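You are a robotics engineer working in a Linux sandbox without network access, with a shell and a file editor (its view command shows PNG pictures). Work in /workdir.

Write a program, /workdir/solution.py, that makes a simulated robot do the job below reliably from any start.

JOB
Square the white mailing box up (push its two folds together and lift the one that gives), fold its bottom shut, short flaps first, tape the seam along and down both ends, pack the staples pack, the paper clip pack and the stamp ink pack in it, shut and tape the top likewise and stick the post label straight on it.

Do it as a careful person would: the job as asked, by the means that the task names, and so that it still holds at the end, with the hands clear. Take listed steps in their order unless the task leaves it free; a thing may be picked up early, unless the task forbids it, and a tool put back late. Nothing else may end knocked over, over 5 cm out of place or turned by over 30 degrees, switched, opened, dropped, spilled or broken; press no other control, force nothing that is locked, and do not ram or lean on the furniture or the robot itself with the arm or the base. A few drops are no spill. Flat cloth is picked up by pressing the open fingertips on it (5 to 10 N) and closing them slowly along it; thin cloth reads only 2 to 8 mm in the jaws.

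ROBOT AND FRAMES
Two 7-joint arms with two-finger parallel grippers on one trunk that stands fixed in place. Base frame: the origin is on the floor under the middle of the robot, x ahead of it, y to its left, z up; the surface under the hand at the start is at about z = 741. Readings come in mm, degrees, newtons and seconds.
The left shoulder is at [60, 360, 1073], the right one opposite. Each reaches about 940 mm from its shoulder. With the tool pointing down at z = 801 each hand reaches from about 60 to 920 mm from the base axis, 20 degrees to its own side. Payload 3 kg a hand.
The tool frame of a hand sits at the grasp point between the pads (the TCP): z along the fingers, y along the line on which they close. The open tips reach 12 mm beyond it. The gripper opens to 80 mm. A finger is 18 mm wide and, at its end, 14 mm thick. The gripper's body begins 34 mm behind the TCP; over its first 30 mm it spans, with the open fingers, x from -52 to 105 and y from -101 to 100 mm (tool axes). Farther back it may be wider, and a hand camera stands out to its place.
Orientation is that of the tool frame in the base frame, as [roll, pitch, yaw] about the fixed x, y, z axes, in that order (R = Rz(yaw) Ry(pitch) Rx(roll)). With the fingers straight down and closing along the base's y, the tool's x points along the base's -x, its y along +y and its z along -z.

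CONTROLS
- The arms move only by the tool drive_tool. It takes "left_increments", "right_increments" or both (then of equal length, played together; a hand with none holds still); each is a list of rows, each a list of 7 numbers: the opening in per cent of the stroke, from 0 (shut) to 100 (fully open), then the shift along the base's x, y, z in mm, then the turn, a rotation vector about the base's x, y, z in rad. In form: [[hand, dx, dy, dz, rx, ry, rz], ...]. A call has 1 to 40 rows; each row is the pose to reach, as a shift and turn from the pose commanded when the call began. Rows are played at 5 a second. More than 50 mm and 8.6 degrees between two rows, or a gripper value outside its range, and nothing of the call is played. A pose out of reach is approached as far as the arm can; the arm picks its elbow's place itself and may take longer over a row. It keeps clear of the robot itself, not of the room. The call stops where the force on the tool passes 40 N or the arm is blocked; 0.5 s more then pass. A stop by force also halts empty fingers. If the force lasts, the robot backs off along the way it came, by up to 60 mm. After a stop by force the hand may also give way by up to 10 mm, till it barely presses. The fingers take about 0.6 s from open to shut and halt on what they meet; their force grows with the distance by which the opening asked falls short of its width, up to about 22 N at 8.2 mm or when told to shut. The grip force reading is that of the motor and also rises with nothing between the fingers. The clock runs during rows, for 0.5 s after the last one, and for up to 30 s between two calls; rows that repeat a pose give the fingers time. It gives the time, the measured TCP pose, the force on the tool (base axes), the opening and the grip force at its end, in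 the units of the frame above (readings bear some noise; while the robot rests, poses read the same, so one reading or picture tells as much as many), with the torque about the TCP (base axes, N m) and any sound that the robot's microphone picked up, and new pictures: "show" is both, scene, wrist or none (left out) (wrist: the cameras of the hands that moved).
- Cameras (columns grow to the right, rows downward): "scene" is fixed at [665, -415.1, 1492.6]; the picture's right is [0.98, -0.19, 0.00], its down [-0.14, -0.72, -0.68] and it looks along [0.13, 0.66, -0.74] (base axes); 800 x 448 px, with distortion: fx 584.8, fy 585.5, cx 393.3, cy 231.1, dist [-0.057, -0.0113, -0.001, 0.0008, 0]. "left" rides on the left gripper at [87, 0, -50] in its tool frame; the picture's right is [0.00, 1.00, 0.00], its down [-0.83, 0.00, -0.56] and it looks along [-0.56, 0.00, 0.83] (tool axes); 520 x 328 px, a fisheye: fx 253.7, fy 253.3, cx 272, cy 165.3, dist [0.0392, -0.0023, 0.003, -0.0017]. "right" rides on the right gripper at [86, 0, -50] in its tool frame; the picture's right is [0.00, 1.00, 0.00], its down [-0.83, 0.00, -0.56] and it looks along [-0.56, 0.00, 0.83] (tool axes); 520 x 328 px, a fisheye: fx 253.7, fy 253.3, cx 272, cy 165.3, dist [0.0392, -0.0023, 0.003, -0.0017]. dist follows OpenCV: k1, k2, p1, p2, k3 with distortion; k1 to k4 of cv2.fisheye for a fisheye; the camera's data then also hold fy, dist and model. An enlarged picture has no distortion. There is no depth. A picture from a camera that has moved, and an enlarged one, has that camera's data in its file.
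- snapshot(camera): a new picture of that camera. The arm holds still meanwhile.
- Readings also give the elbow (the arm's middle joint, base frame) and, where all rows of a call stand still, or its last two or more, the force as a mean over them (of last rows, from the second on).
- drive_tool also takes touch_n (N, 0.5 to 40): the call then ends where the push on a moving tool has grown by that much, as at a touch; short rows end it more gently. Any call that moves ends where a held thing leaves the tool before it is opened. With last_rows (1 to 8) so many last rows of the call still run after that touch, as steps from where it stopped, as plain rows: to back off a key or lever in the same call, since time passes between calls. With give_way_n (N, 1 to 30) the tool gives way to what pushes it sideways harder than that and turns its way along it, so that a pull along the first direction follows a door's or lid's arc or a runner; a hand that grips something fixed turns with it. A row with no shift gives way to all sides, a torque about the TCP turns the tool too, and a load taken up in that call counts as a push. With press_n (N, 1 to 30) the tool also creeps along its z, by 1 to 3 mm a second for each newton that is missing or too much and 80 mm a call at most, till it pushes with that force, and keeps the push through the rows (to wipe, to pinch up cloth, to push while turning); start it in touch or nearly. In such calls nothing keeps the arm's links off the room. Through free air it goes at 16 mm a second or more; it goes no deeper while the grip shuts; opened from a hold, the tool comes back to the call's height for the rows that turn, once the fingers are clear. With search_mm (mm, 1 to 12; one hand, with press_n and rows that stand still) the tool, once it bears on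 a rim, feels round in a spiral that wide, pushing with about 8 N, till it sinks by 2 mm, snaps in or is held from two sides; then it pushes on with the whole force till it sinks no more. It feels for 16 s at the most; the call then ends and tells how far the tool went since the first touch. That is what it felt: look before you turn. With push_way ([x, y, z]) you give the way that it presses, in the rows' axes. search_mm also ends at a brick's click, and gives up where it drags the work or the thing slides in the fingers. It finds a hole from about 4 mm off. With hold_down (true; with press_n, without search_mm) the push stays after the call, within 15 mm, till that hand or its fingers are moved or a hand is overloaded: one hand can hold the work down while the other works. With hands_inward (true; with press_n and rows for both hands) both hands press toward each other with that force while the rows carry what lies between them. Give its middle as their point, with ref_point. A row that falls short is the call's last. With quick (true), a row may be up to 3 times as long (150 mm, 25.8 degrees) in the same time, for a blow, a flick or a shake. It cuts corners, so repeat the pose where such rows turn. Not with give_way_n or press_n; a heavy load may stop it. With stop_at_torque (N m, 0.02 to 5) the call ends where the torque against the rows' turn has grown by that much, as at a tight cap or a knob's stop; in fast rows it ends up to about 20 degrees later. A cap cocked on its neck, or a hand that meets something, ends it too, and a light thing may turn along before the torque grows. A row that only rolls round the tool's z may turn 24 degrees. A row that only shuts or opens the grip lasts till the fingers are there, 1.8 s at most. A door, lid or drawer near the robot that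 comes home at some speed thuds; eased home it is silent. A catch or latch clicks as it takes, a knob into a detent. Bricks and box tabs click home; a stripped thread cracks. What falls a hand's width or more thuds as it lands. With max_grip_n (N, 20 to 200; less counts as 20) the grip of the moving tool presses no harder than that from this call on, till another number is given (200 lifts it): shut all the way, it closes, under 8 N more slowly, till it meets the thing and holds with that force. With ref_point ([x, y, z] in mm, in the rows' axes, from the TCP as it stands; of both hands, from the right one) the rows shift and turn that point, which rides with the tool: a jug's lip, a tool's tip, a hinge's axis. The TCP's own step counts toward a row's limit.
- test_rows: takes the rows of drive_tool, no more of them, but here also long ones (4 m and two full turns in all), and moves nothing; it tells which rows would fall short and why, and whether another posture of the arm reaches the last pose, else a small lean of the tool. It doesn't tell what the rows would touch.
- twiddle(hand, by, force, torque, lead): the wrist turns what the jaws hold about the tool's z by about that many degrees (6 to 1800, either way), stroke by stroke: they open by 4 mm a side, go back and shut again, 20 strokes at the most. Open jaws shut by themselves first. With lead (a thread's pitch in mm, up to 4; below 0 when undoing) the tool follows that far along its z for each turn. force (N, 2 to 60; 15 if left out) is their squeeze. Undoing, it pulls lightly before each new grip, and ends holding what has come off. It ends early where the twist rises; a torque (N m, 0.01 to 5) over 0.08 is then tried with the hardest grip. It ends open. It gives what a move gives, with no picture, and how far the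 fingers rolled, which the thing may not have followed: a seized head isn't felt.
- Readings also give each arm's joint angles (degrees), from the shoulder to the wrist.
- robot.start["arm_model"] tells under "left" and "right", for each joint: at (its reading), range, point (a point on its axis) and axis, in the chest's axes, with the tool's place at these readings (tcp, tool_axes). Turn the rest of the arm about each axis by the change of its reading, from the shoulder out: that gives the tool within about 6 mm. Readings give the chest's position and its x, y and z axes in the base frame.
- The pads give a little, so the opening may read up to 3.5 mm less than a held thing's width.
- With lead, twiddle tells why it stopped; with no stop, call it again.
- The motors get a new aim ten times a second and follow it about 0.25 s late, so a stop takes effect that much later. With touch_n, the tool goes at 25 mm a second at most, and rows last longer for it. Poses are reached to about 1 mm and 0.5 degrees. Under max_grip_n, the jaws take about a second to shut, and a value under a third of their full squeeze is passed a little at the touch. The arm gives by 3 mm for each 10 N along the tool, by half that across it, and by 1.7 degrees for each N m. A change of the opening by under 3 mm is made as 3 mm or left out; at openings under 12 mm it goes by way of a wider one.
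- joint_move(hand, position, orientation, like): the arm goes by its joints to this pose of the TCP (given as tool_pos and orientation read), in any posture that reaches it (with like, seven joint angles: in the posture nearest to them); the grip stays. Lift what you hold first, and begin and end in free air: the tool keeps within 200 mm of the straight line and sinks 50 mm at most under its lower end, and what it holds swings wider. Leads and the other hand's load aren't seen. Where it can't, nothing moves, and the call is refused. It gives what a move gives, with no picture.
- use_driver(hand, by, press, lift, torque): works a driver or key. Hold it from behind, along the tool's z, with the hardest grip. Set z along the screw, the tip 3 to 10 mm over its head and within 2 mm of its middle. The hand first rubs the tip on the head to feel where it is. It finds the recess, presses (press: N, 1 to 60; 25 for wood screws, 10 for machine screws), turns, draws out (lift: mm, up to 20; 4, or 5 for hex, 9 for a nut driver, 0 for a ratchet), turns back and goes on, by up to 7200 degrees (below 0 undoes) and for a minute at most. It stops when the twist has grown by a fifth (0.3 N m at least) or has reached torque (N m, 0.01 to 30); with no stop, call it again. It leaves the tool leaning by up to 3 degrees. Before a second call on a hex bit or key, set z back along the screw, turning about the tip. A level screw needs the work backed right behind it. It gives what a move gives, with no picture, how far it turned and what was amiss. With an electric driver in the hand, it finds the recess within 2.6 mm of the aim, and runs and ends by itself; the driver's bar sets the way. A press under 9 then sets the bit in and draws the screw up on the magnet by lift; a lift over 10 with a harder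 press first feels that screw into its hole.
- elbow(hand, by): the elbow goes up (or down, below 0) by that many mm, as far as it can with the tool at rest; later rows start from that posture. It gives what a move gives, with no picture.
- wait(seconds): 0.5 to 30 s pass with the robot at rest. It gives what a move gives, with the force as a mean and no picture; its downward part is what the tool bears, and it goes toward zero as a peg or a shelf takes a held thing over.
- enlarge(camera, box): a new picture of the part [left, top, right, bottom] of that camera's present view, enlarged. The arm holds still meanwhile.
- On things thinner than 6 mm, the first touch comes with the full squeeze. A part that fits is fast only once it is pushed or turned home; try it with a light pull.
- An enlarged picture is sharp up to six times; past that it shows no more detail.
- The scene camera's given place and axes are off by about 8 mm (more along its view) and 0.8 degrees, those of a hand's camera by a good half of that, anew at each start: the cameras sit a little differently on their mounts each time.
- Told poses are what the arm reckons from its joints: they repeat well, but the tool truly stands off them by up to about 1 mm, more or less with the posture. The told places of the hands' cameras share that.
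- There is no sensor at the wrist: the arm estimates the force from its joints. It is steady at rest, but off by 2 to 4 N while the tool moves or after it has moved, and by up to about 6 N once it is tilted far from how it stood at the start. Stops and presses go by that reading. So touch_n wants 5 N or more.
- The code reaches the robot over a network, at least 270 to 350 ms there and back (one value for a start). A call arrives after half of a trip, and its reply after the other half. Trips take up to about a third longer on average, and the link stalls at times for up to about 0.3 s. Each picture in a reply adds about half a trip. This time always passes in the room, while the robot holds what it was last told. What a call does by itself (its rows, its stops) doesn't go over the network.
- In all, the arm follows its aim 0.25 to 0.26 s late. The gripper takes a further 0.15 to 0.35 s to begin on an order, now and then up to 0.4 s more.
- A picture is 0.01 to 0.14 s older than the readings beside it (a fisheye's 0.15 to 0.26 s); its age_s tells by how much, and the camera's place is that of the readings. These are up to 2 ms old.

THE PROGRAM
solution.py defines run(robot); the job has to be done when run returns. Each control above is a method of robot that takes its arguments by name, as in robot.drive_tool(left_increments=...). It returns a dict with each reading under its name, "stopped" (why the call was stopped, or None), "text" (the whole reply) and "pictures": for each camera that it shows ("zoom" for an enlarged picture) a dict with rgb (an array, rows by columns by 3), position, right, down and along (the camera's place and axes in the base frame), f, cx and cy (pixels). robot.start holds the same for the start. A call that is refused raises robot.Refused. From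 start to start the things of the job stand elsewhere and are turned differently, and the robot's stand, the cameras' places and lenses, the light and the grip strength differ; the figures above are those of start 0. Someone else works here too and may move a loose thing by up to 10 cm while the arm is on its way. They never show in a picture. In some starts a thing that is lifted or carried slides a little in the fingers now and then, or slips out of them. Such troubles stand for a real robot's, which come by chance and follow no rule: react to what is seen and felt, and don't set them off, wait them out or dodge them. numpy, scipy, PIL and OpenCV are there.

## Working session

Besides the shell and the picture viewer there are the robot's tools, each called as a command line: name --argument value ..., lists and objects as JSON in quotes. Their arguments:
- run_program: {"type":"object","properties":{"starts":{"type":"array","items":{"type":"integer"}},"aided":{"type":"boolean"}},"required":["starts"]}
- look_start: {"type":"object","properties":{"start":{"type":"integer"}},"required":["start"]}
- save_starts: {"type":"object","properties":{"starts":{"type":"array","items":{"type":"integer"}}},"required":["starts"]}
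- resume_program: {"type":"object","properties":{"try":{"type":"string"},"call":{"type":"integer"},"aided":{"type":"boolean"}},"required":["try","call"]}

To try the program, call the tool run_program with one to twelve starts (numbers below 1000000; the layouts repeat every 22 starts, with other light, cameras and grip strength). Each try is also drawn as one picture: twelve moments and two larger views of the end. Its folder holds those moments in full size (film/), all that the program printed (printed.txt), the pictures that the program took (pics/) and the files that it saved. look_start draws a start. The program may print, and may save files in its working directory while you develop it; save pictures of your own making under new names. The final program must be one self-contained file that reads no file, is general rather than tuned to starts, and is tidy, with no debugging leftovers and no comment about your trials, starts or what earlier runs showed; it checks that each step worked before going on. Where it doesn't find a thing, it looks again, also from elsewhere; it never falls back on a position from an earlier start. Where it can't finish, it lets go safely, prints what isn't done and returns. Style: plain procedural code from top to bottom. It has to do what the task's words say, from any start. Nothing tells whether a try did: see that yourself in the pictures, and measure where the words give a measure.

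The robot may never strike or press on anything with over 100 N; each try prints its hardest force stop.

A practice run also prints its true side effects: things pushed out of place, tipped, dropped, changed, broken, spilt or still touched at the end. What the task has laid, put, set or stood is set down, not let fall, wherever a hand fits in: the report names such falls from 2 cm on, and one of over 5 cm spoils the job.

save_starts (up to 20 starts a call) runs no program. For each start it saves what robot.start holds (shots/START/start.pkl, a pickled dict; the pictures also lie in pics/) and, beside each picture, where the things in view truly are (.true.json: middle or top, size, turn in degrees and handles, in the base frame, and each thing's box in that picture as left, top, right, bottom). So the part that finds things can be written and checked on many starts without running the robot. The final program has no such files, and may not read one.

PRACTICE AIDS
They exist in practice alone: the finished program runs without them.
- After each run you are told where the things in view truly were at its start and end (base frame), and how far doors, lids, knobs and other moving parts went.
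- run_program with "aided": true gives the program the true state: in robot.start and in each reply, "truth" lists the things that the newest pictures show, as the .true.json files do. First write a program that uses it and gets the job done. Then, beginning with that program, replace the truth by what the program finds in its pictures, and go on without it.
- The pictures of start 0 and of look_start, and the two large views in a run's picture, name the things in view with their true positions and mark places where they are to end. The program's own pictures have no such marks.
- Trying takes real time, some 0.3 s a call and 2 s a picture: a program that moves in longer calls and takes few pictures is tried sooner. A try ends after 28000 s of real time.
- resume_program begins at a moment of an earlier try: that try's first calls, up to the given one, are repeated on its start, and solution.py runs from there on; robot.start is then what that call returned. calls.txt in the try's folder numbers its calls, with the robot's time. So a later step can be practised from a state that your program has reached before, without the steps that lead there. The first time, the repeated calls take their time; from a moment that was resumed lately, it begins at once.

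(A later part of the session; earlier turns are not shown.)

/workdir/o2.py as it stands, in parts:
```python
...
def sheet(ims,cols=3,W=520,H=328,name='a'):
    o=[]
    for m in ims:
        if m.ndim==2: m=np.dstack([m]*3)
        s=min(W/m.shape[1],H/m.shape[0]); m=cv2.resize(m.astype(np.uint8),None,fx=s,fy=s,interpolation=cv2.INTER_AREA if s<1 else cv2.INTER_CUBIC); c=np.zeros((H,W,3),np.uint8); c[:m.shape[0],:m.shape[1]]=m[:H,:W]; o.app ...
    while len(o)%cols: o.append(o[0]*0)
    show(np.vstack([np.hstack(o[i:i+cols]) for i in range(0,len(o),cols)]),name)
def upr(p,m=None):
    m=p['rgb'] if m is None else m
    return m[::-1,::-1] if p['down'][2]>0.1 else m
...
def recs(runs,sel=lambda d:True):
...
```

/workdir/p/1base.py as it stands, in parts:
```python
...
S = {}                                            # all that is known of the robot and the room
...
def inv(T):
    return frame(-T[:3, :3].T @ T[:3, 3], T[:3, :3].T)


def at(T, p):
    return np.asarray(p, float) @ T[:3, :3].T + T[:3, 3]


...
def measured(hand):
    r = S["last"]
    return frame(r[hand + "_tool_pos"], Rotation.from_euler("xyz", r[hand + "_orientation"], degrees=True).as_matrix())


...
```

run_program --starts '[0,7,4]' --aided true

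```text
start 0: the program ran to its end; ended at 786 s after 393 calls; force stops 1, the hardest at 40 N; side effects: none; picture: runs/062_start0/film.png
truly, at the start (base frame, mm): white mailing box middle [712.0, 249.0, 742.0], turned -83.0 degrees; staples pack middle [644.0, 546.0, 766.0], turned -72.0 degrees; white mailing box inside top [668.0, 244.0, 819.0], turned -83.0 degrees; paper clip pack middle [731.0, 568.0, 764.0], turned -82.0 degrees; stamp ink pack middle [711.0, 465.0, 767.0], turned 12.0 degrees; post label middle [859.0, -61.0, 816.0], turned -76.0 degrees; white mailing box back bottom flap middle [642.0, 90.0, 751.0], turned to 0.0 degrees (shut 90.0, open 0.0); white mailing box right bottom flap middle [650.0, 55.0, 745.0], turned to -0.0 degrees (shut 90.0, open 0.0); white mailing box left bottom flap middle [624.0, 274.0, 749.0], turned to 0.0 degrees (shut 90.0, open 0.0); order board middle [698.0, 518.0, 745.0], turned -76.0 degrees; white mailing box front bottom flap middle [624.0, 238.0, 742.0], turned to 0.0 degrees (shut 90.0, open 0.0); white mailing box back wall middle [730.0, 100.0, 751.0], turned to 178.0 degrees (shut 90.0, open 0.0); white mailing box right wall middle [734.0, 65.0, 745.0], turned to 2.0 degrees (shut 90.0, open 0.0); white mailing box left wall middle [708.0, 284.0, 749.0], turned to 2.0 degrees (shut 90.0, open 0.0); white mailing box right top flap middle [819.0, 76.0, 745.0], turned to -0.0 degrees (shut 90.0, open 0.0); white mailing box back top flap middle [818.0, 111.0, 751.0], turned to 0.0 degrees (shut 90.0, open 0.0)
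truly, at the end (base frame, mm): white mailing box middle [559.0, 125.0, 867.0], turned -1.0 degrees; staples pack middle [644.0, 546.0, 766.0], turned -72.0 degrees; white mailing box inside top [560.0, 202.0, 912.0], turned -1.0 degrees; paper clip pack middle [731.0, 568.0, 764.0], turned -82.0 degrees; stamp ink pack middle [711.0, 465.0, 767.0], turned 12.0 degrees; post label middle [859.0, -61.0, 816.0], turned -76.0 degrees; red tape gun middle [756.0, -189.0, 770.0], turned -78.0 degrees; white mailing box front bottom flap middle [559.0, 163.0, 917.0], turned to 90.4 degrees (shut 90.0, open 0.0); white mailing box left wall middle [451.0, 204.0, 867.0], turned to 87.4 degrees (shut 90.0, open 0.0); white mailing box back wall middle [567.0, 279.0, 867.0], turned to 92.6 degrees (shut 90.0, open 0.0); white mailing box back bottom flap middle [567.0, 241.0, 917.0], turned to 90.4 degrees (shut 90.0, open 0.0); white mailing box right bottom flap middle [637.0, 203.0, 912.0], turned to 92.6 degrees (shut 90.0, open 0.0); white mailing box front top flap middle [559.0, 126.0, 778.0], turned to 1.0 degrees (shut 90.0, open 0.0); white mailing box left top flap middle [451.0, 204.0, 782.0], turned to 0.0 degrees (shut 90.0, open 0.0); white mailing box back top flap middle [567.0, 278.0, 778.0], turned to 0.6 degrees (shut 90.0, open 0.0); white mailing box right wall middle [675.0, 201.0, 867.0], turned to 87.4 degrees (shut 90.0, open 0.0)
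truly, parts that move: white mailing box back bottom flap turns from 90 (shut) to 0 (open) degrees: 0 at the start, 0 to 90.4 on the way, 90.4 at the end; white mailing box right bottom flap turns from 90 (shut) to 0 (open) degrees: -0 at the start, -0.2 to 152.7 on the way, 92.6 at the end; white mailing box left bottom flap turns from 90 (shut) to 0 (open) degrees: 0 at the start, 0 to 154.2 on the way, 93.5 at the end; white mailing box front bottom flap turns from 90 (shut) to 0 (open) degrees: 0 at the start, 0 to 90.4 on the way, 90.4 at the end; white mailing box back wall turns from 90 (shut) to 0 (open) degrees: 178 at the start, 45 to 178 on the way, 92.6 at the end; white mailing box right wall turns from 90 (shut) to 0 (open) degrees: 2 at the start, 2 to 135 on the way, 87.4 at the end; white mailing box left wall turns from 90 (shut) to 0 (open) degrees: 2 at the start, 2 to 135 on the way, 87.4 at the end; white mailing box right top flap turns from 90 (shut) to 0 (open) degrees: -0 at the start, -0 to -0 on the way, -0 at the end
  ! 255 drive_tool right hand out of reach, approached as far as the arm can: row 14 (row 14: the arm would meet the other arm; short by 6.0 mm and 0.0 degrees) | the left forearm
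Could not tape the bottom: a hand fell short of its way.
  call 255
  ! 259 drive_tool the left forearm leant on something, up to 8 N | heard: rip
  check box rec 34 0.44 moved [-2.1 -0.7 -0. ] err [-1.   1.1 -0.5 -0.1] [ 92.  95.  93. 107. -10.] [  -1.    4.   -0.   16. -102.]
  ! 291 drive_tool right hand out of reach, approached as far as the arm can: row 15 (row 15: the arm would meet the other arm; short by 7.0 mm and 1.0 degrees) | the left forearm
Could not tape the bottom: a hand fell short of its way.
  call 291
  check box rec 38 0.44 moved [-2.1 -0.5  0.1] err [-1.6  0.9 -0.5 -0.1] [ 92.  53. 126. 107.  -7.] [  -0.  -37.   32.   16. -100.]
  ! 326 drive_tool right hand out of reach, approached as far as the arm can: row 14 (row 14: the arm would meet the other arm; short by 8.0 mm and 1.0 degrees) | the left forearm
Could not tape the bottom: a hand fell short of its way.
  call 326
  ! 372 drive_tool stopped in row 18 (left hand): the force on the tool passed its limit at 40 N (the readings are from after the stop); the commanded pose is now the measured one
Could not tape the bottom: stopped in row 18 (left hand): the force on the tool passed its limit at 40 N (the readings are from after the stop); the commanded pose is now the measured one.
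  call 372
Not done: tape the bottom; turn it over; spread the top's long flaps; turn it for packing; pack the staples pack; pack the paper clip pack; pack the stamp ink pack; fold the top's short flaps; turn it back for taping; fold the top's long flaps; tape the top; stick the label on; press the label down
end: step 8 calls 375 clock 745 real 815

start 7: the program ran to its end; ended at 711 s after 376 calls; force stops 0; side effects: none; picture: runs/062_start7/film.png
truly, at the start (base frame, mm): staples pack middle [829.0, 139.0, 775.0], turned -101.0 degrees; white mailing box inside top [651.0, -142.0, 828.0], turned -110.0 degrees; paper clip pack middle [916.0, 116.0, 773.0], turned -111.0 degrees; stamp ink pack middle [849.0, 36.0, 776.0], turned -17.0 degrees; post label middle [707.0, -487.0, 825.0], turned -133.0 degrees; white mailing box back wall middle [641.0, -298.0, 761.0], turned to 178.0 degrees (shut 90.0, open 0.0); white mailing box back bottom flap middle [557.0, -267.0, 761.0], turned to 0.0 degrees (shut 90.0, open 0.0); white mailing box back top flap middle [724.0, -329.0, 761.0], turned to 0.0 degrees (shut 90.0, open 0.0); label feeder middle [732.0, -510.0, 787.0], turned -133.0 degrees; white mailing box front bottom flap middle [610.0, -126.0, 751.0], turned to 0.0 degrees (shut 90.0, open 0.0); white mailing box front top flap middle [776.0, -188.0, 751.0], turned to 0.0 degrees (shut 90.0, open 0.0); white mailing box left wall middle [705.0, -124.0, 758.0], turned to 2.0 degrees (shut 90.0, open 0.0); red tape gun middle [518.0, -576.0, 779.0], turned -110.0 degrees; white mailing box left bottom flap middle [626.0, -95.0, 758.0], turned to 0.0 degrees (shut 90.0, open 0.0); white mailing box left top flap middle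 [785.0, -154.0, 758.0], turned to 0.0 degrees (shut 90.0, open 0.0); order board middle [862.0, 89.0, 754.0], turned -105.0 degrees
truly, at the end (base frame, mm): white mailing box middle [609.0, -164.0, 876.0], turned -18.0 degrees; staples pack middle [829.0, 139.0, 775.0], turned -101.0 degrees; white mailing box inside top [632.0, -91.0, 921.0], turned -18.0 degrees; paper clip pack middle [916.0, 116.0, 773.0], turned -111.0 degrees; stamp ink pack middle [849.0, 36.0, 776.0], turned -17.0 degrees; post label middle [707.0, -487.0, 825.0], turned -133.0 degrees; red tape gun middle [528.0, -525.0, 803.0], turned -162.0 degrees; white mailing box left bottom flap middle [565.0, -71.0, 921.0], turned to 92.2 degrees (shut 90.0, open 0.0); white mailing box left wall middle [529.0, -57.0, 876.0], turned to 87.5 degrees (shut 90.0, open 0.0); white mailing box back wall middle [662.0, -20.0, 876.0], turned to 92.5 degrees (shut 90.0, open 0.0); white mailing box back bottom flap middle [650.0, -56.0, 927.0], turned to 90.4 degrees (shut 90.0, open 0.0); white mailing box front bottom flap middle [621.0, -127.0, 927.0], turned to 90.3 degrees (shut 90.0, open 0.0); white mailing box left top flap middle [529.0, -57.0, 791.0], turned to 0.0 degrees (shut 90.0, open 0.0); white mailing box back top flap middle [662.0, -20.0, 787.0], turned to 1.2 degrees (shut 90.0, open 0.0); white mailing box front top flap middle [609.0, -163.0, 787.0], turned to 0.7 degrees (shut 90.0, open 0.0); label feeder middle [732.0, -510.0, 787.0], turned -133.0 degrees
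truly, parts that move: white mailing box back wall turns from 90 (shut) to 0 (open) degrees: 178 at the start, 45 to 178 on the way, 92.5 at the end; white mailing box back bottom flap turns from 90 (shut) to 0 (open) degrees: 0 at the start, 0 to 90.4 on the way, 90.4 at the end; white mailing box back top flap turns from 90 (shut) to 0 (open) degrees: 0 at the start, 0 to 1.2 on the way, 1.2 at the end; white mailing box front bottom flap turns from 90 (shut) to 0 (open) degrees: 0 at the start, 0 to 90.4 on the way, 90.3 at the end; white mailing box front top flap turns from 90 (shut) to 0 (open) degrees: 0 at the start, -0.2 to 0.7 on the way, 0.7 at the end; white mailing box left wall turns from 90 (shut) to 0 (open) degrees: 2 at the start, 2 to 135 on the way, 87.5 at the end; white mailing box left bottom flap turns from 90 (shut) to 0 (open) degrees: 0 at the start, 0 to 152.1 on the way, 92.2 at the end; white mailing box left top flap turns from 90 (shut) to 0 (open) degrees: 0 at the start, 0 to 0 on the way, 0 at the end
un rec 36 0.21 moved [-139.   125.6    5.8] err [-174.3  142.9   -0.5   58. ]
  all tape gun rec 37 0.19 moved [-220.1   69.4  -53.5] err [-179.5   44.3   -0.5   -1.3]
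  locate tape gun rec 38 0.19 moved [-137.  -103.4    6. ] err [ 8.   4.3 -0.5 58.3]
  all tape gun rec 39 0.21 moved [-185.1   67.1  -32.9] err [-156.3   70.6   -0.5   19.4]
  locate tape gun rec 40 0.18 moved [ 37.9  27.  -19.3] err [ 11.9 222.4  -0.5  32.9]
  all tape gun rec 41 0.18 moved [-214.9   46.2  -39.5] err [-158.    34.3   -0.5   12.7]
Could not tape the bottom: the tape gun was not found as it should be.
  call 317
  locate tape gun rec 44 0.17 moved [-90.9 -82.4  11.3] err [19.6 53.6 -0.5 63.6]
  all tape gun rec 45 0.22 moved [-213.    73.2  -45.6] err [-178.2   52.4   -0.5    6.6]
  locate tape gun rec 46 0.17 moved [-51.1 -40.2  13.5] err [ 10.6 110.9  -0.5  65.8]
  all tape gun rec 47 0.23 moved [-209.5   87.7  -36.7] err [-187.5   64.    -0.5   15.5]
  locate tape gun rec 48 0.20 moved [-107.7 -118.1    3.3] err [37.5 18.5 -0.5 55.5]
  all tape gun rec 49 0.20 moved [-56.3  -0.9  28.4] err [-23.7 130.9  -0.5  80.7]
  locate tape gun rec 50 0.19 moved [ 40.7  -1.2 -19.3] err [ 35.9 207.4  -0.5  32.9]
  all tape gun rec 51 0.23 moved [-230.1   91.   -45.5] err [-202.7   49.7   -0.5    6.7]
Could not tape the bottom: the tape gun was not found as it should be.
  call 343
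  locate tape gun rec 54 0.17 moved [-104.9  -72.6  -19.4] err [ 3.3 48.5 -0.5 32.9]
  all tape gun rec 55 0.19 moved [-244.7   54.4  -59.3] err [-182.7   15.8   -0.5   -7. ]
  locate tape gun rec 56 0.17 moved [-49.7 -40.5  13.9] err [ 11.7 111.8  -0.5  66.1]
  all tape gun rec 57 0.20 moved [-219.7   69.8  -53.6] err [-179.6   45.    -0.5   -1.3]
  locate tape gun rec 58 0.19 moved [-137.3 -103.6    6. ] err [ 7.9  3.9 -0.5 58.2]
  all tape gun rec 59 0.20 moved [-230.1   66.6  -56.6] err [-183.4   34.7   -0.5   -4.3]
  locate tape gun rec 60 0.18 moved [ 37.5  30.2 -19.4] err [  9.2 224.1  -0.5  32.8]
  all tape gun rec 61 0.18 moved [-213.4   47.5  -39.2] err [-158.2   36.3   -0.5   13. ]
Could not tape the bottom: the tape gun was not found as it should be.
  call 369
Not done: tape the bottom; turn it over; spread the top's long flaps; turn it for packing; pack the staples pack; pack the paper clip pack; pack the stamp ink pack; fold the top's short flaps; turn it back for taping; fold the top's long flaps; tape the top; stick the label on; press the label down
end: step 8 calls 372 clock 700 real 666

start 4: the program ran to its end; ended at 1341 s after 669 calls; force stops 0; side effects: none; picture: runs/062_start4/film.png
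truly, at the start (base frame, mm): white mailing box middle [742.0, 20.0, 740.0], turned -90.0 degrees; staples pack middle [799.0, 300.0, 764.0], turned -86.0 degrees; white mailing box inside top [698.0, 21.0, 817.0], turned -90.0 degrees; paper clip pack middle [889.0, 299.0, 761.0], turned -96.0 degrees; stamp ink pack middle [844.0, 204.0, 764.0], turned -2.0 degrees; post label middle [826.0, -346.0, 814.0], turned -90.0 degrees; white mailing box left bottom flap middle [657.0, 56.0, 747.0], turned to 0.0 degrees (shut 90.0, open 0.0); white mailing box front bottom flap middle [653.0, 21.0, 740.0], turned to 0.0 degrees (shut 90.0, open 0.0); white mailing box left wall middle [742.0, 55.0, 747.0], turned to 2.0 degrees (shut 90.0, open 0.0); order board middle [844.0, 259.0, 742.0], turned -90.0 degrees; white mailing box back bottom flap middle [652.0, -129.0, 749.0], turned to 0.0 degrees (shut 90.0, open 0.0); white mailing box right bottom flap middle [656.0, -164.0, 743.0], turned to -0.0 degrees (shut 90.0, open 0.0); white mailing box left top flap middle [827.0, 55.0, 747.0], turned to 0.0 degrees (shut 90.0, open 0.0); white mailing box back wall middle [741.0, -130.0, 749.0], turned to 178.0 degrees (shut 90.0, open 0.0); white mailing box front top flap middle [831.0, 19.0, 740.0], turned to 0.0 degrees (shut 90.0, open 0.0); white mailing box right wall middle [741.0, -165.0, 743.0], turned to 2.0 degrees (shut 90.0, open 0.0)
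truly, at the end (base frame, mm): white mailing box middle [653.0, -76.0, 791.0], turned 171.0 degrees; post label middle [668.0, 43.0, 843.0], turned -99.0 degrees; red tape gun middle [664.0, -435.0, 767.0], turned -90.0 degrees; white mailing box right top flap middle [589.0, 13.0, 834.0], turned to 95.4 degrees (shut 90.0, open 0.0); white mailing box front top flap middle [659.0, -38.0, 841.0], turned to 90.3 degrees (shut 90.0, open 0.0); white mailing box back top flap middle [665.0, 39.0, 841.0], turned to 90.4 degrees (shut 90.0, open 0.0); white mailing box back wall middle [671.0, 77.0, 791.0], turned to 92.5 degrees (shut 90.0, open 0.0); white mailing box right wall middle [551.0, 18.0, 791.0], turned to 87.5 degrees (shut 90.0, open 0.0)
truly, parts that move: white mailing box left bottom flap turns from 90 (shut) to 0 (open) degrees: 0 at the start, 0 to 151.8 on the way, 89.7 at the end; white mailing box front bottom flap turns from 90 (shut) to 0 (open) degrees: 0 at the start, 0 to 90.4 on the way, 90 at the end; white mailing box left wall turns from 90 (shut) to 0 (open) degrees: 2 at the start, 2 to 135 on the way, 87.5 at the end; white mailing box back bottom flap turns from 90 (shut) to 0 (open) degrees: 0 at the start, -0.1 to 90.4 on the way, 90 at the end; white mailing box right bottom flap turns from 90 (shut) to 0 (open) degrees: -0 at the start, -0.1 to 152.7 on the way, 89.7 at the end; white mailing box left top flap turns from 90 (shut) to 0 (open) degrees: 0 at the start, 0 to 149.5 on the way, 90.9 at the end; white mailing box back wall turns from 90 (shut) to 0 (open) degrees: 178 at the start, 45 to 178 on the way, 92.5 at the end; white mailing box front top flap turns from 90 (shut) to 0 (open) degrees: 0 at the start, -107.2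 to 90.4 on the way, 90.3 at the end
  locate box rec 34 0.58 moved [-0.2 -4.2 -0.9] err [-1.4 -4.3  0.6  0.6] [91.  0.  0.  0. -0.] [-2.  0.  0.  0. -0.]
travel left [ -18.    61.4   40.9   76.7  -57.    40.6 -143.2] room 6
tape [0.9 1.  0.8]
label [ -0.5  43.2 105. ] -0.3778041452176108
end: step 20 calls 665 clock 1332 real 1355
```

```bash
cd /workdir && grep -A42 "== 8" runs/062_start0/log.txt | grep -vE "^ |^$|File" | cut -c1-260 | sed 's/  */ /g' | head -24; echo; grep -A60 "== 8" runs/062_start7/log.txt | grep -vE "^ |^$|File" | cut -c1-200 | sed 's/  */ /g' | head -34
```

```text
216 == 8 tape the bottom call 216 clock 449 real 390 cpu 50
216 travel right [-29.4 25.7 45.7 108.5 -22.2 55. 15.5] room 65
219 locate tape gun rec 27 0.73 moved [-0.1 0.4 0. ] err [-0.3 -0.5 -0.5 0. ]
220 travel right [ 33.8 42.1 -20.3 89.7 17.4 51.3 85.3] room 34
224 check tape gun rec 28 0.76 moved [-0.4 0.6 -0.1] err [-0.7 0.1 -0.5 -0. ]
227 travel right [ 4.8 56.6 54.2 59.5 56.6 40.1 72.4] room 25
227 route right free 24 ends 24
231 travel left [ 12.8 -26.3 0.3 135.2 1.7 47.1 -3.7] room 39
234 held tape gun rec 29 0.59 [1.8 1.2 0.4]
235 travel left [ 41. -10.6 -21.3 141.1 -11. 39.8 26.8] room 22
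239 check box rec 30 0.54 moved [-1.1 -0.3 -0.1] err [-1.9 1.2 -0.5 -0. ] [92. 54. 81. 56. 95.] [ -1. 0. -12. 2. 3.]
241 travel right [ 5.1 56.7 54.1 59.1 57. 40.2 72.1] room 26
244 gun cmd [120. -0. 133.] is [125.7 -2. 133.3] F [ 2.4 0.6 -1.6] FL [-3.8 -0.1 29.2] w 22.1 
245 gun cmd [118.3 0. 172. ] is [123.4 -2. 171.8] F [ 2.6 1.3 -1.2] FL [-3.5 -0.8 28.9] w 22.1 
246 gun cmd [120. 0. 183.] is [120.2 -1.1 183.1] F [-1. 1.4 -1.8] FL [-3.3 -0.4 28.7] w 22.1 
247 gun cmd [117.5 0. 189. ] is [116.8 -0.2 188.6] F [-0.7 2.1 -2.8] FL [-2.8 -0.2 28.1] w 22.1 
248 gun cmd [106. 0. 190.5] is [104.8 -0.4 190.7] F [-1.7 1.2 -0.9] FL [-2.9 0.1 28.2] w 22.1 
249 gun cmd [ 93. 0. 185.] is [ 91.9 0.3 190.8] F [0.2 0.8 8.9] FL [-2. -0.3 27.6] w 22.1 heard: rip
250 gun cmd [ 45. 0. 185.] is [ 42.7 0.9 190.9] F [ 1.1 2.1 10.8] FL [-2.4 -0.3 28.1] w 22.1 heard: rip
255 ! 255 drive_tool right hand out of reach, approached as far as the arm can: row 14 (row 14: the arm would meet the other arm; short by 6.0 mm and 0.0 degrees) | the left forearm
<run_path>.Trouble: a hand fell short of its way
255 at call 255 L [574.8 268.2 933.4] F[-4.2 -2.3 31. ] w79.4 R [ 592.1 197.8 1113. ] F[5.5 2. 6.1] w23.0 right hand out of reach, approached as far as the arm can: row 14 (row 14: the arm would meet the other arm; short by 6.0 mm and 0.0 degrees) | the left
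258 babof=90 fbof=90 lbof=94 rbof=93 baw=93 lw=87 rw=87
259 ! 259 drive_tool the left forearm leant on something, up to 8 N | heard: rip

229 == 8 tape the bottom call 229 clock 468 real 403 cpu 52
229 travel right [-130.4 58.1 106.1 145.4 -58.8 72.4 39.5] room 29
232 locate tape gun rec 28 0.78 moved [ 0.5 0.4 -0. ] err [-0.4 0.6 -0.5 0.4]
233 travel right [-19.8 8.8 -0.8 140.3 0.3 30.9 88.8] room 30
233 route right free 50 ends 62
240 check tape gun rec 29 0.77 moved [-0.3 -0.4 -0.2] err [-0.7 0.2 -0.5 0.2]
243 travel right [-43.6 41.6 67.6 92.7 68.5 43.6 60.3] room 15
243 route right free 24 ends 24
247 travel left [34.7 7.2 1.3 97.9 -1.7 50.9 3.7] room 40
250 held tape gun rec 30 0.61 [1.6 0.5 1.1]
251 travel left [ 56.2 21.9 -17.9 99.3 3.7 50.5 20. ] room 33
255 check box rec 31 0.61 moved [-1.3 0.1 -0.1] err [-0.7 0.3 -0.5 -0.2] [92. 54. 86. 55. 95.] [-0. 1. -7. 2. 2.]
257 travel right [-43.9 42.4 68.3 92.7 69.1 43.7 59.4] room 15
260 gun cmd [120. 0. 133.] is [126.7 -1.6 132.9] F [ 2.9 1.1 -7.9] FL [-4.8 -0.2 22.5] w 22.0 heard: rip
261 gun cmd [117.3 -0. 172. ] is [124.9 -2.7 171.7] F [ 3.1 0.6 -5.8] FL [-6.3 0.7 23.3] w 22.0 heard: rip
262 gun cmd [120. 0. 183.] is [119.9 0.1 183.5] F [ 0.4 0.5 -6.8] FL [-4.8 -0.2 22.8] w 22.0 
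263 gun cmd [117.5 0. 189. ] is [115.9 0.1 189. ] F [-2.3 0.6 -8. ] FL [-4.5 -0.2 22.7] w 22.0 
264 gun cmd [106. 0. 190.5] is [105.3 -0.6 190.5] F [-2.7 1.9 -6.9] FL [-3.9 -0.2 22. ] w 22.0 heard: rip
265 gun cmd [ 93. 0. 185.] is [ 91.3 -0.1 190.8] F [-1.6 1.9 6. ] FL [-3.2 -0.1 21.8] w 22.0 
266 gun cmd [ 45. 0. 185.] is [ 42.8 0.1 190.8] F [0.6 1.4 6.7] FL [-3.4 -0.2 21.8] w 22.0 heard: rip
271 gun cmd [-40. 0. 185.] is [-40.9 0.8 190.6] F [ 0.1 0.1 10.3] FL [-4.5 0.9 20. ] w 22.0 heard: rip, rip, rip
272 gun cmd [-103. -0. 185.5] is [-101.4 1.1 190.9] F [ 0.5 2.4 11.4] FL [-3.7 0.5 19.8] w 22.0 heard: rip, rip
273 gun cmd [-113. -0. 186.] is [-110.6 0.1 190.9] F [-0.7 0.6 8.3] FL [-4.6 1. 20.1] w 22.0 
274 gun cmd [-116.5 -0. 186.3] is [-119.6 -0.4 185.7] F [-3.3 3. -5.5] FL [-3.4 0.4 20.4] w 22.0 
275 gun cmd [-120.1 -0. 185.1] is [-122.2 -0.8 184.8] F [-1.2 3.6 -7.7] FL [-2.6 -0. 20.1] w 22.0 
276 gun cmd [-122.3 -0. 181.7] is [-123.6 0. 181.3] F [-0.4 1.2 -7.5] FL [-2.7 0.5 19.9] w 22.0 
277 gun cmd [-122. -0. 178.] is [-125.2 -0.7 177.4] F [-5. 2.2 -5.5] FL [-1.5 0.1 19.4] w 22.0 heard: rip
278 gun cmd [-120. -0. 170.] is [-124.9 0.7 167.5] F [-6.5 2.4 -6. ] FL [-0.6 0. 19.3] w 22.0 
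279 gun cmd [-119. -0. 137.] is [-124.3 0.1 134.9] F [-7.4 2.4 -6.4] FL [ 2.6 0.1 19.3] w 22.0 heard: rip
280 gun cmd [-119. -0. 137.] is [-123.6 0. 135.3] F [-6.2 2.1 -8. ] FL [ 2.2 1. 19.5] w 22.0 
281 gun cmd [-119. -0. 137.] is [-125.7 0.7 135.3] F [-7.4 1.7 -8.2] FL [ 2.3 0.6 19.7] w 22.0 heard: snap
283 travel right [-57.2 16.2 13.5 124. 63.1 95.9 37.7] room 35
283 route right free 18 ends 18
288 ! 288 joint_move stopped (right hand): the held thing left the tool; the commanded pose is now the measured one
```

View /workdir/runs/062_start7/film.png

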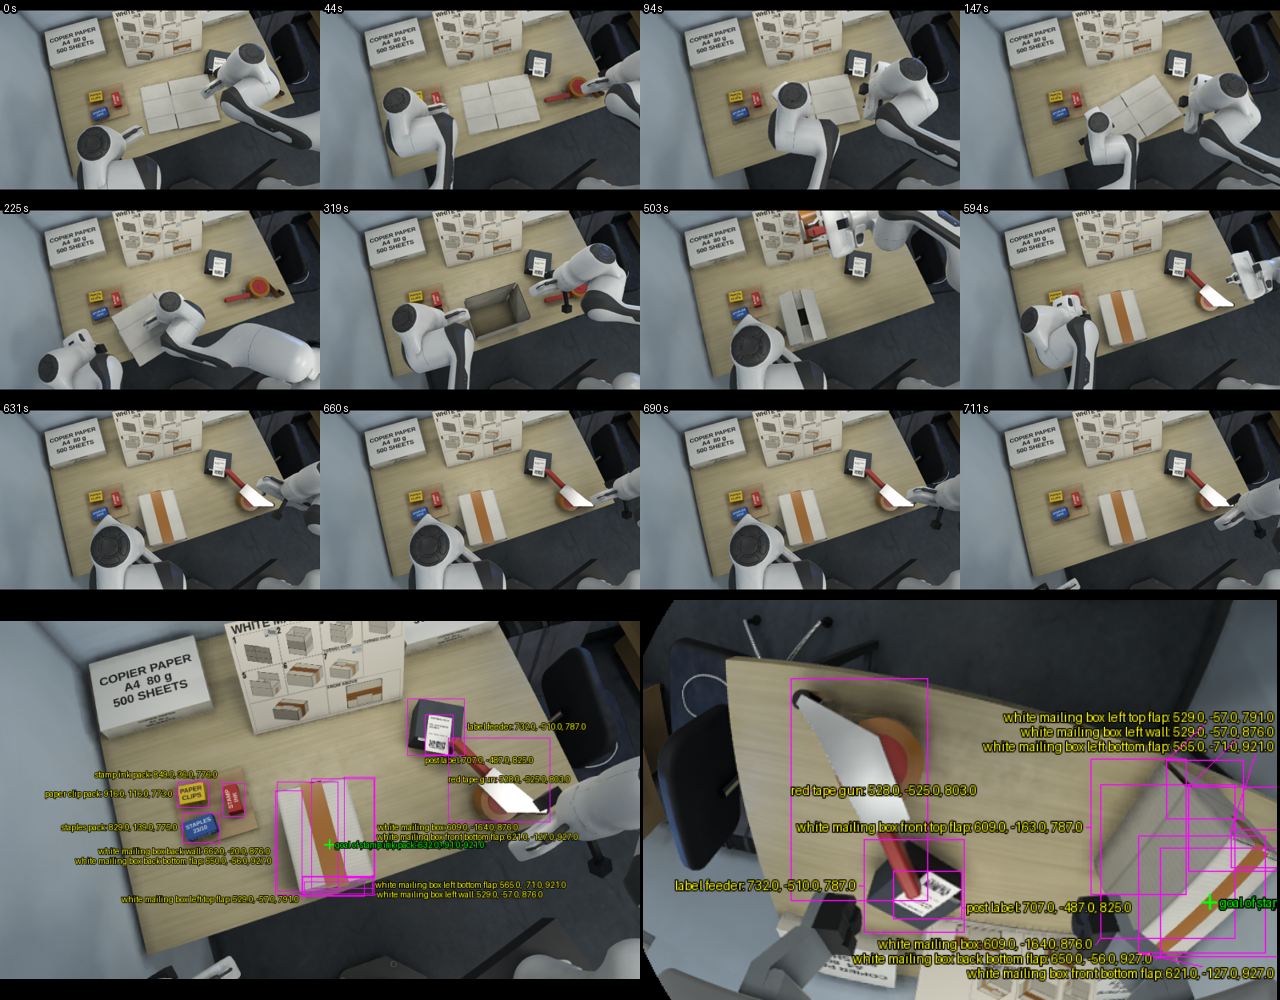

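```bash
cd /workdir && grep -A3 "at call 288" runs/062_start7/log.txt | cut -c1-400; sed -n 280,290p runs/062_start7/calls.txt | tr '\n' ';'; sed -n 224,229p runs/061_start0/calls.txt | tr '\n' ';'; ls runs/062_start7/ | grep -v "^rec\|^state"; ls runs/062_start7/film; python3 - <<'E'
exec(open('o2.py').read())
ims=[]
for r in ('62_7','61_0'):
  for d,pics in recs([r],lambda d:d['kind']=='fail'):
    print(d['id'],{k:v for k,v in d['last'].items() if k.startswith('right')}); print(at(inv(S['at']['table']),measured('right')[:3,3]), measured('right')[:3,:3].round(2).tolist()); ims+=[upr(p) for p in pics]
    print(d['T'].get('red tape gun')); break
sheet(ims)
E
```

```text
288 at call 288 L [678.7  48.  992.5] F[1.4 0.6 1.3] w79.9 R [ 515.6 -530.2 1014. ] F[-1.4  1.8 -3.7] w0.0 stopped (right hand): the held thing left the tool; the commanded pose is now the measured one
291 babof=90 fbof=90 lbof=92 rbof=93 baw=92 lw=88 rw=88
292 travel left [ 37.9   5.8  -8.6 102.1   3.7  69.1 -42.2] room 35
295 travel right [ 17.  -12.2  -1.2 123.1   2.4  65.9 -38.9] room 51
280 572.4 s drive_tool;281 573.9 s drive_tool;282 578.1 s drive_tool;283 581.3 s drive_tool;284 583.7 s joint_move;285 585.8 s joint_move;286 588.0 s joint_move;287 590.2 s joint_move;288 592.4 s joint_move;289 592.8 s snapshot;290 593.2 s snapshot;224 464.5 s snapshot;225 467.0 s drive_tool;226 468.8 s drive_tool;227 470.9 s drive_tool;228 471.2 s snapshot;229 471.7 s snapshot;calls.txt
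film
film.png
log.txt
pics
printed.txt
solution.py
00_0s.png
01_44s.png
02_94s.png
03_147s.png
04_225s.png
05_319s.png
06_503s.png
07_594s.png
08_631s.png
09_660s.png
10_690s.png
11_711s.png
62_7 32 {'right_tool_pos': [515.6, -530.2, 1014.0], 'right_orientation': [178.2, -81.4, 72.1], 'right_wrist_force': [-1.4, 1.8, -3.7], 'right_ft_torque': [0.18, -0.08, -0.27], 'right_gripper_width': 0.0, 'right_finger_force': 33.2, 'right_joint angles': [-56.4, 16.4, 12.6, 123.8, 63.3, 96.3, 37.3], 'right_elbow': [166.9, -489.0, 1354.0], 'right_mean force': [0.92, 1.17, 7.23], "right joints allow a turn about the tool's z of": [190.0, -220.0]}
[ 114.8 -931.3  264.5] [[0.05, 0.94, 0.33], [0.14, -0.34, 0.93], [0.99, 0.0, -0.15]]
{'name': 'red tape gun', 'centre': [528.0, -525.0, 803.0], 'size': [307.0, 125.0, 58.0], 'yaw': -162.0, 'tilt': 160, 'foot_top_z': [722.0, 884.0], 'handles': [[618.0, -513.0, 832.0]], 'call': 291}
61_0 29 {'right_tool_pos': [730.1, -151.2, 836.7], 'right_orientation': [-180.0, -21.1, 101.8], 'right_wrist_force': [0.0, -0.6, -0.3], 'right_ft_torque': [0.05, 0.04, -0.02], 'right_gripper_width': 0.0, 'right_finger_force': 17.5, 'right_joint angles': [17.7, 44.3, -5.3, 88.9, 32.6, 51.0, 70.4], 'right_elbow': [329.1, -281.9, 1242.1], 'right_mean force': [1.11, -1.68, -0.71], "right joints allow a turn about the tool's z of": [50.0, -320.0]}
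[ 161.8 -940.8   96.2] [[-0.19, 0.98, -0.07], [0.91, 0.2, 0.35], [0.36, -0.0, -0.93]]
{'name': 'red tape gun', 'centre': [739.0, -186.0, 770.0], 'size': [307.0, 125.0, 58.0], 'yaw': -77.0, 'tilt': 0, 'foot_top_z': [741.0, 799.0], 'handles': [[701.0, -99.0, 770.0]], 'call': 230}
```

View /workdir/v/a.png

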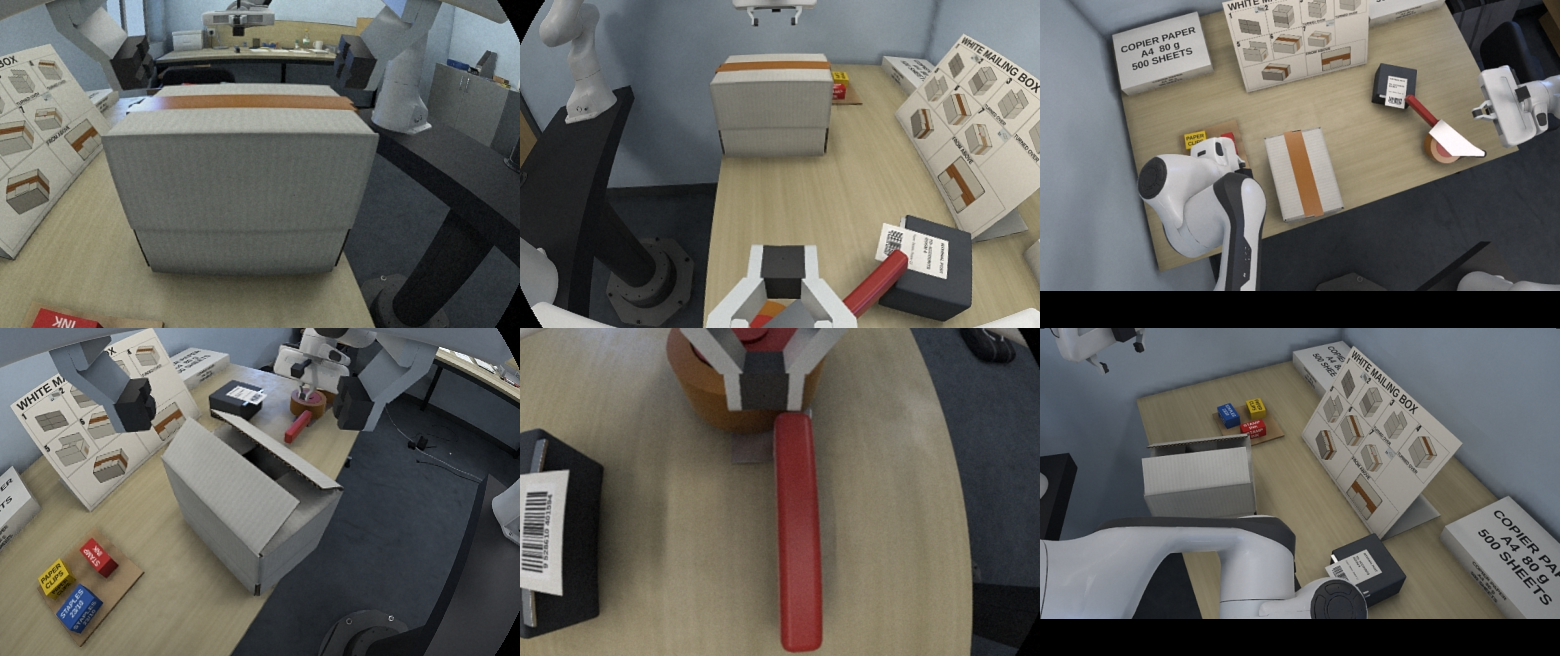

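```bash
cd /workdir && wc -l p/*.py && ls
```

```text
  201 p/1base.py
  192 p/2kin.py
  163 p/3ways.py
   61 p/4shape.py
  193 p/5look.py
  183 p/6find.py
  580 p/7job.py
  116 p/dev.py
   34 p/devtruth.py
 1723 total
__pycache__
b.py
cal.py
dry.py
ev.py
exp
ikfit.py
k1.py
k2.py
k3.py
k4.py
k5.py
leaf.pkl
mk.sh
mounts.pkl
o2.py
off.py
p
p_truth
pics
pr.sh
rooms.pkl
runs
shots
solution.py
src
start0
sub.py
t.py
t2.py
tables.pkl
tables2.pkl
tile.py
v
x.py
```

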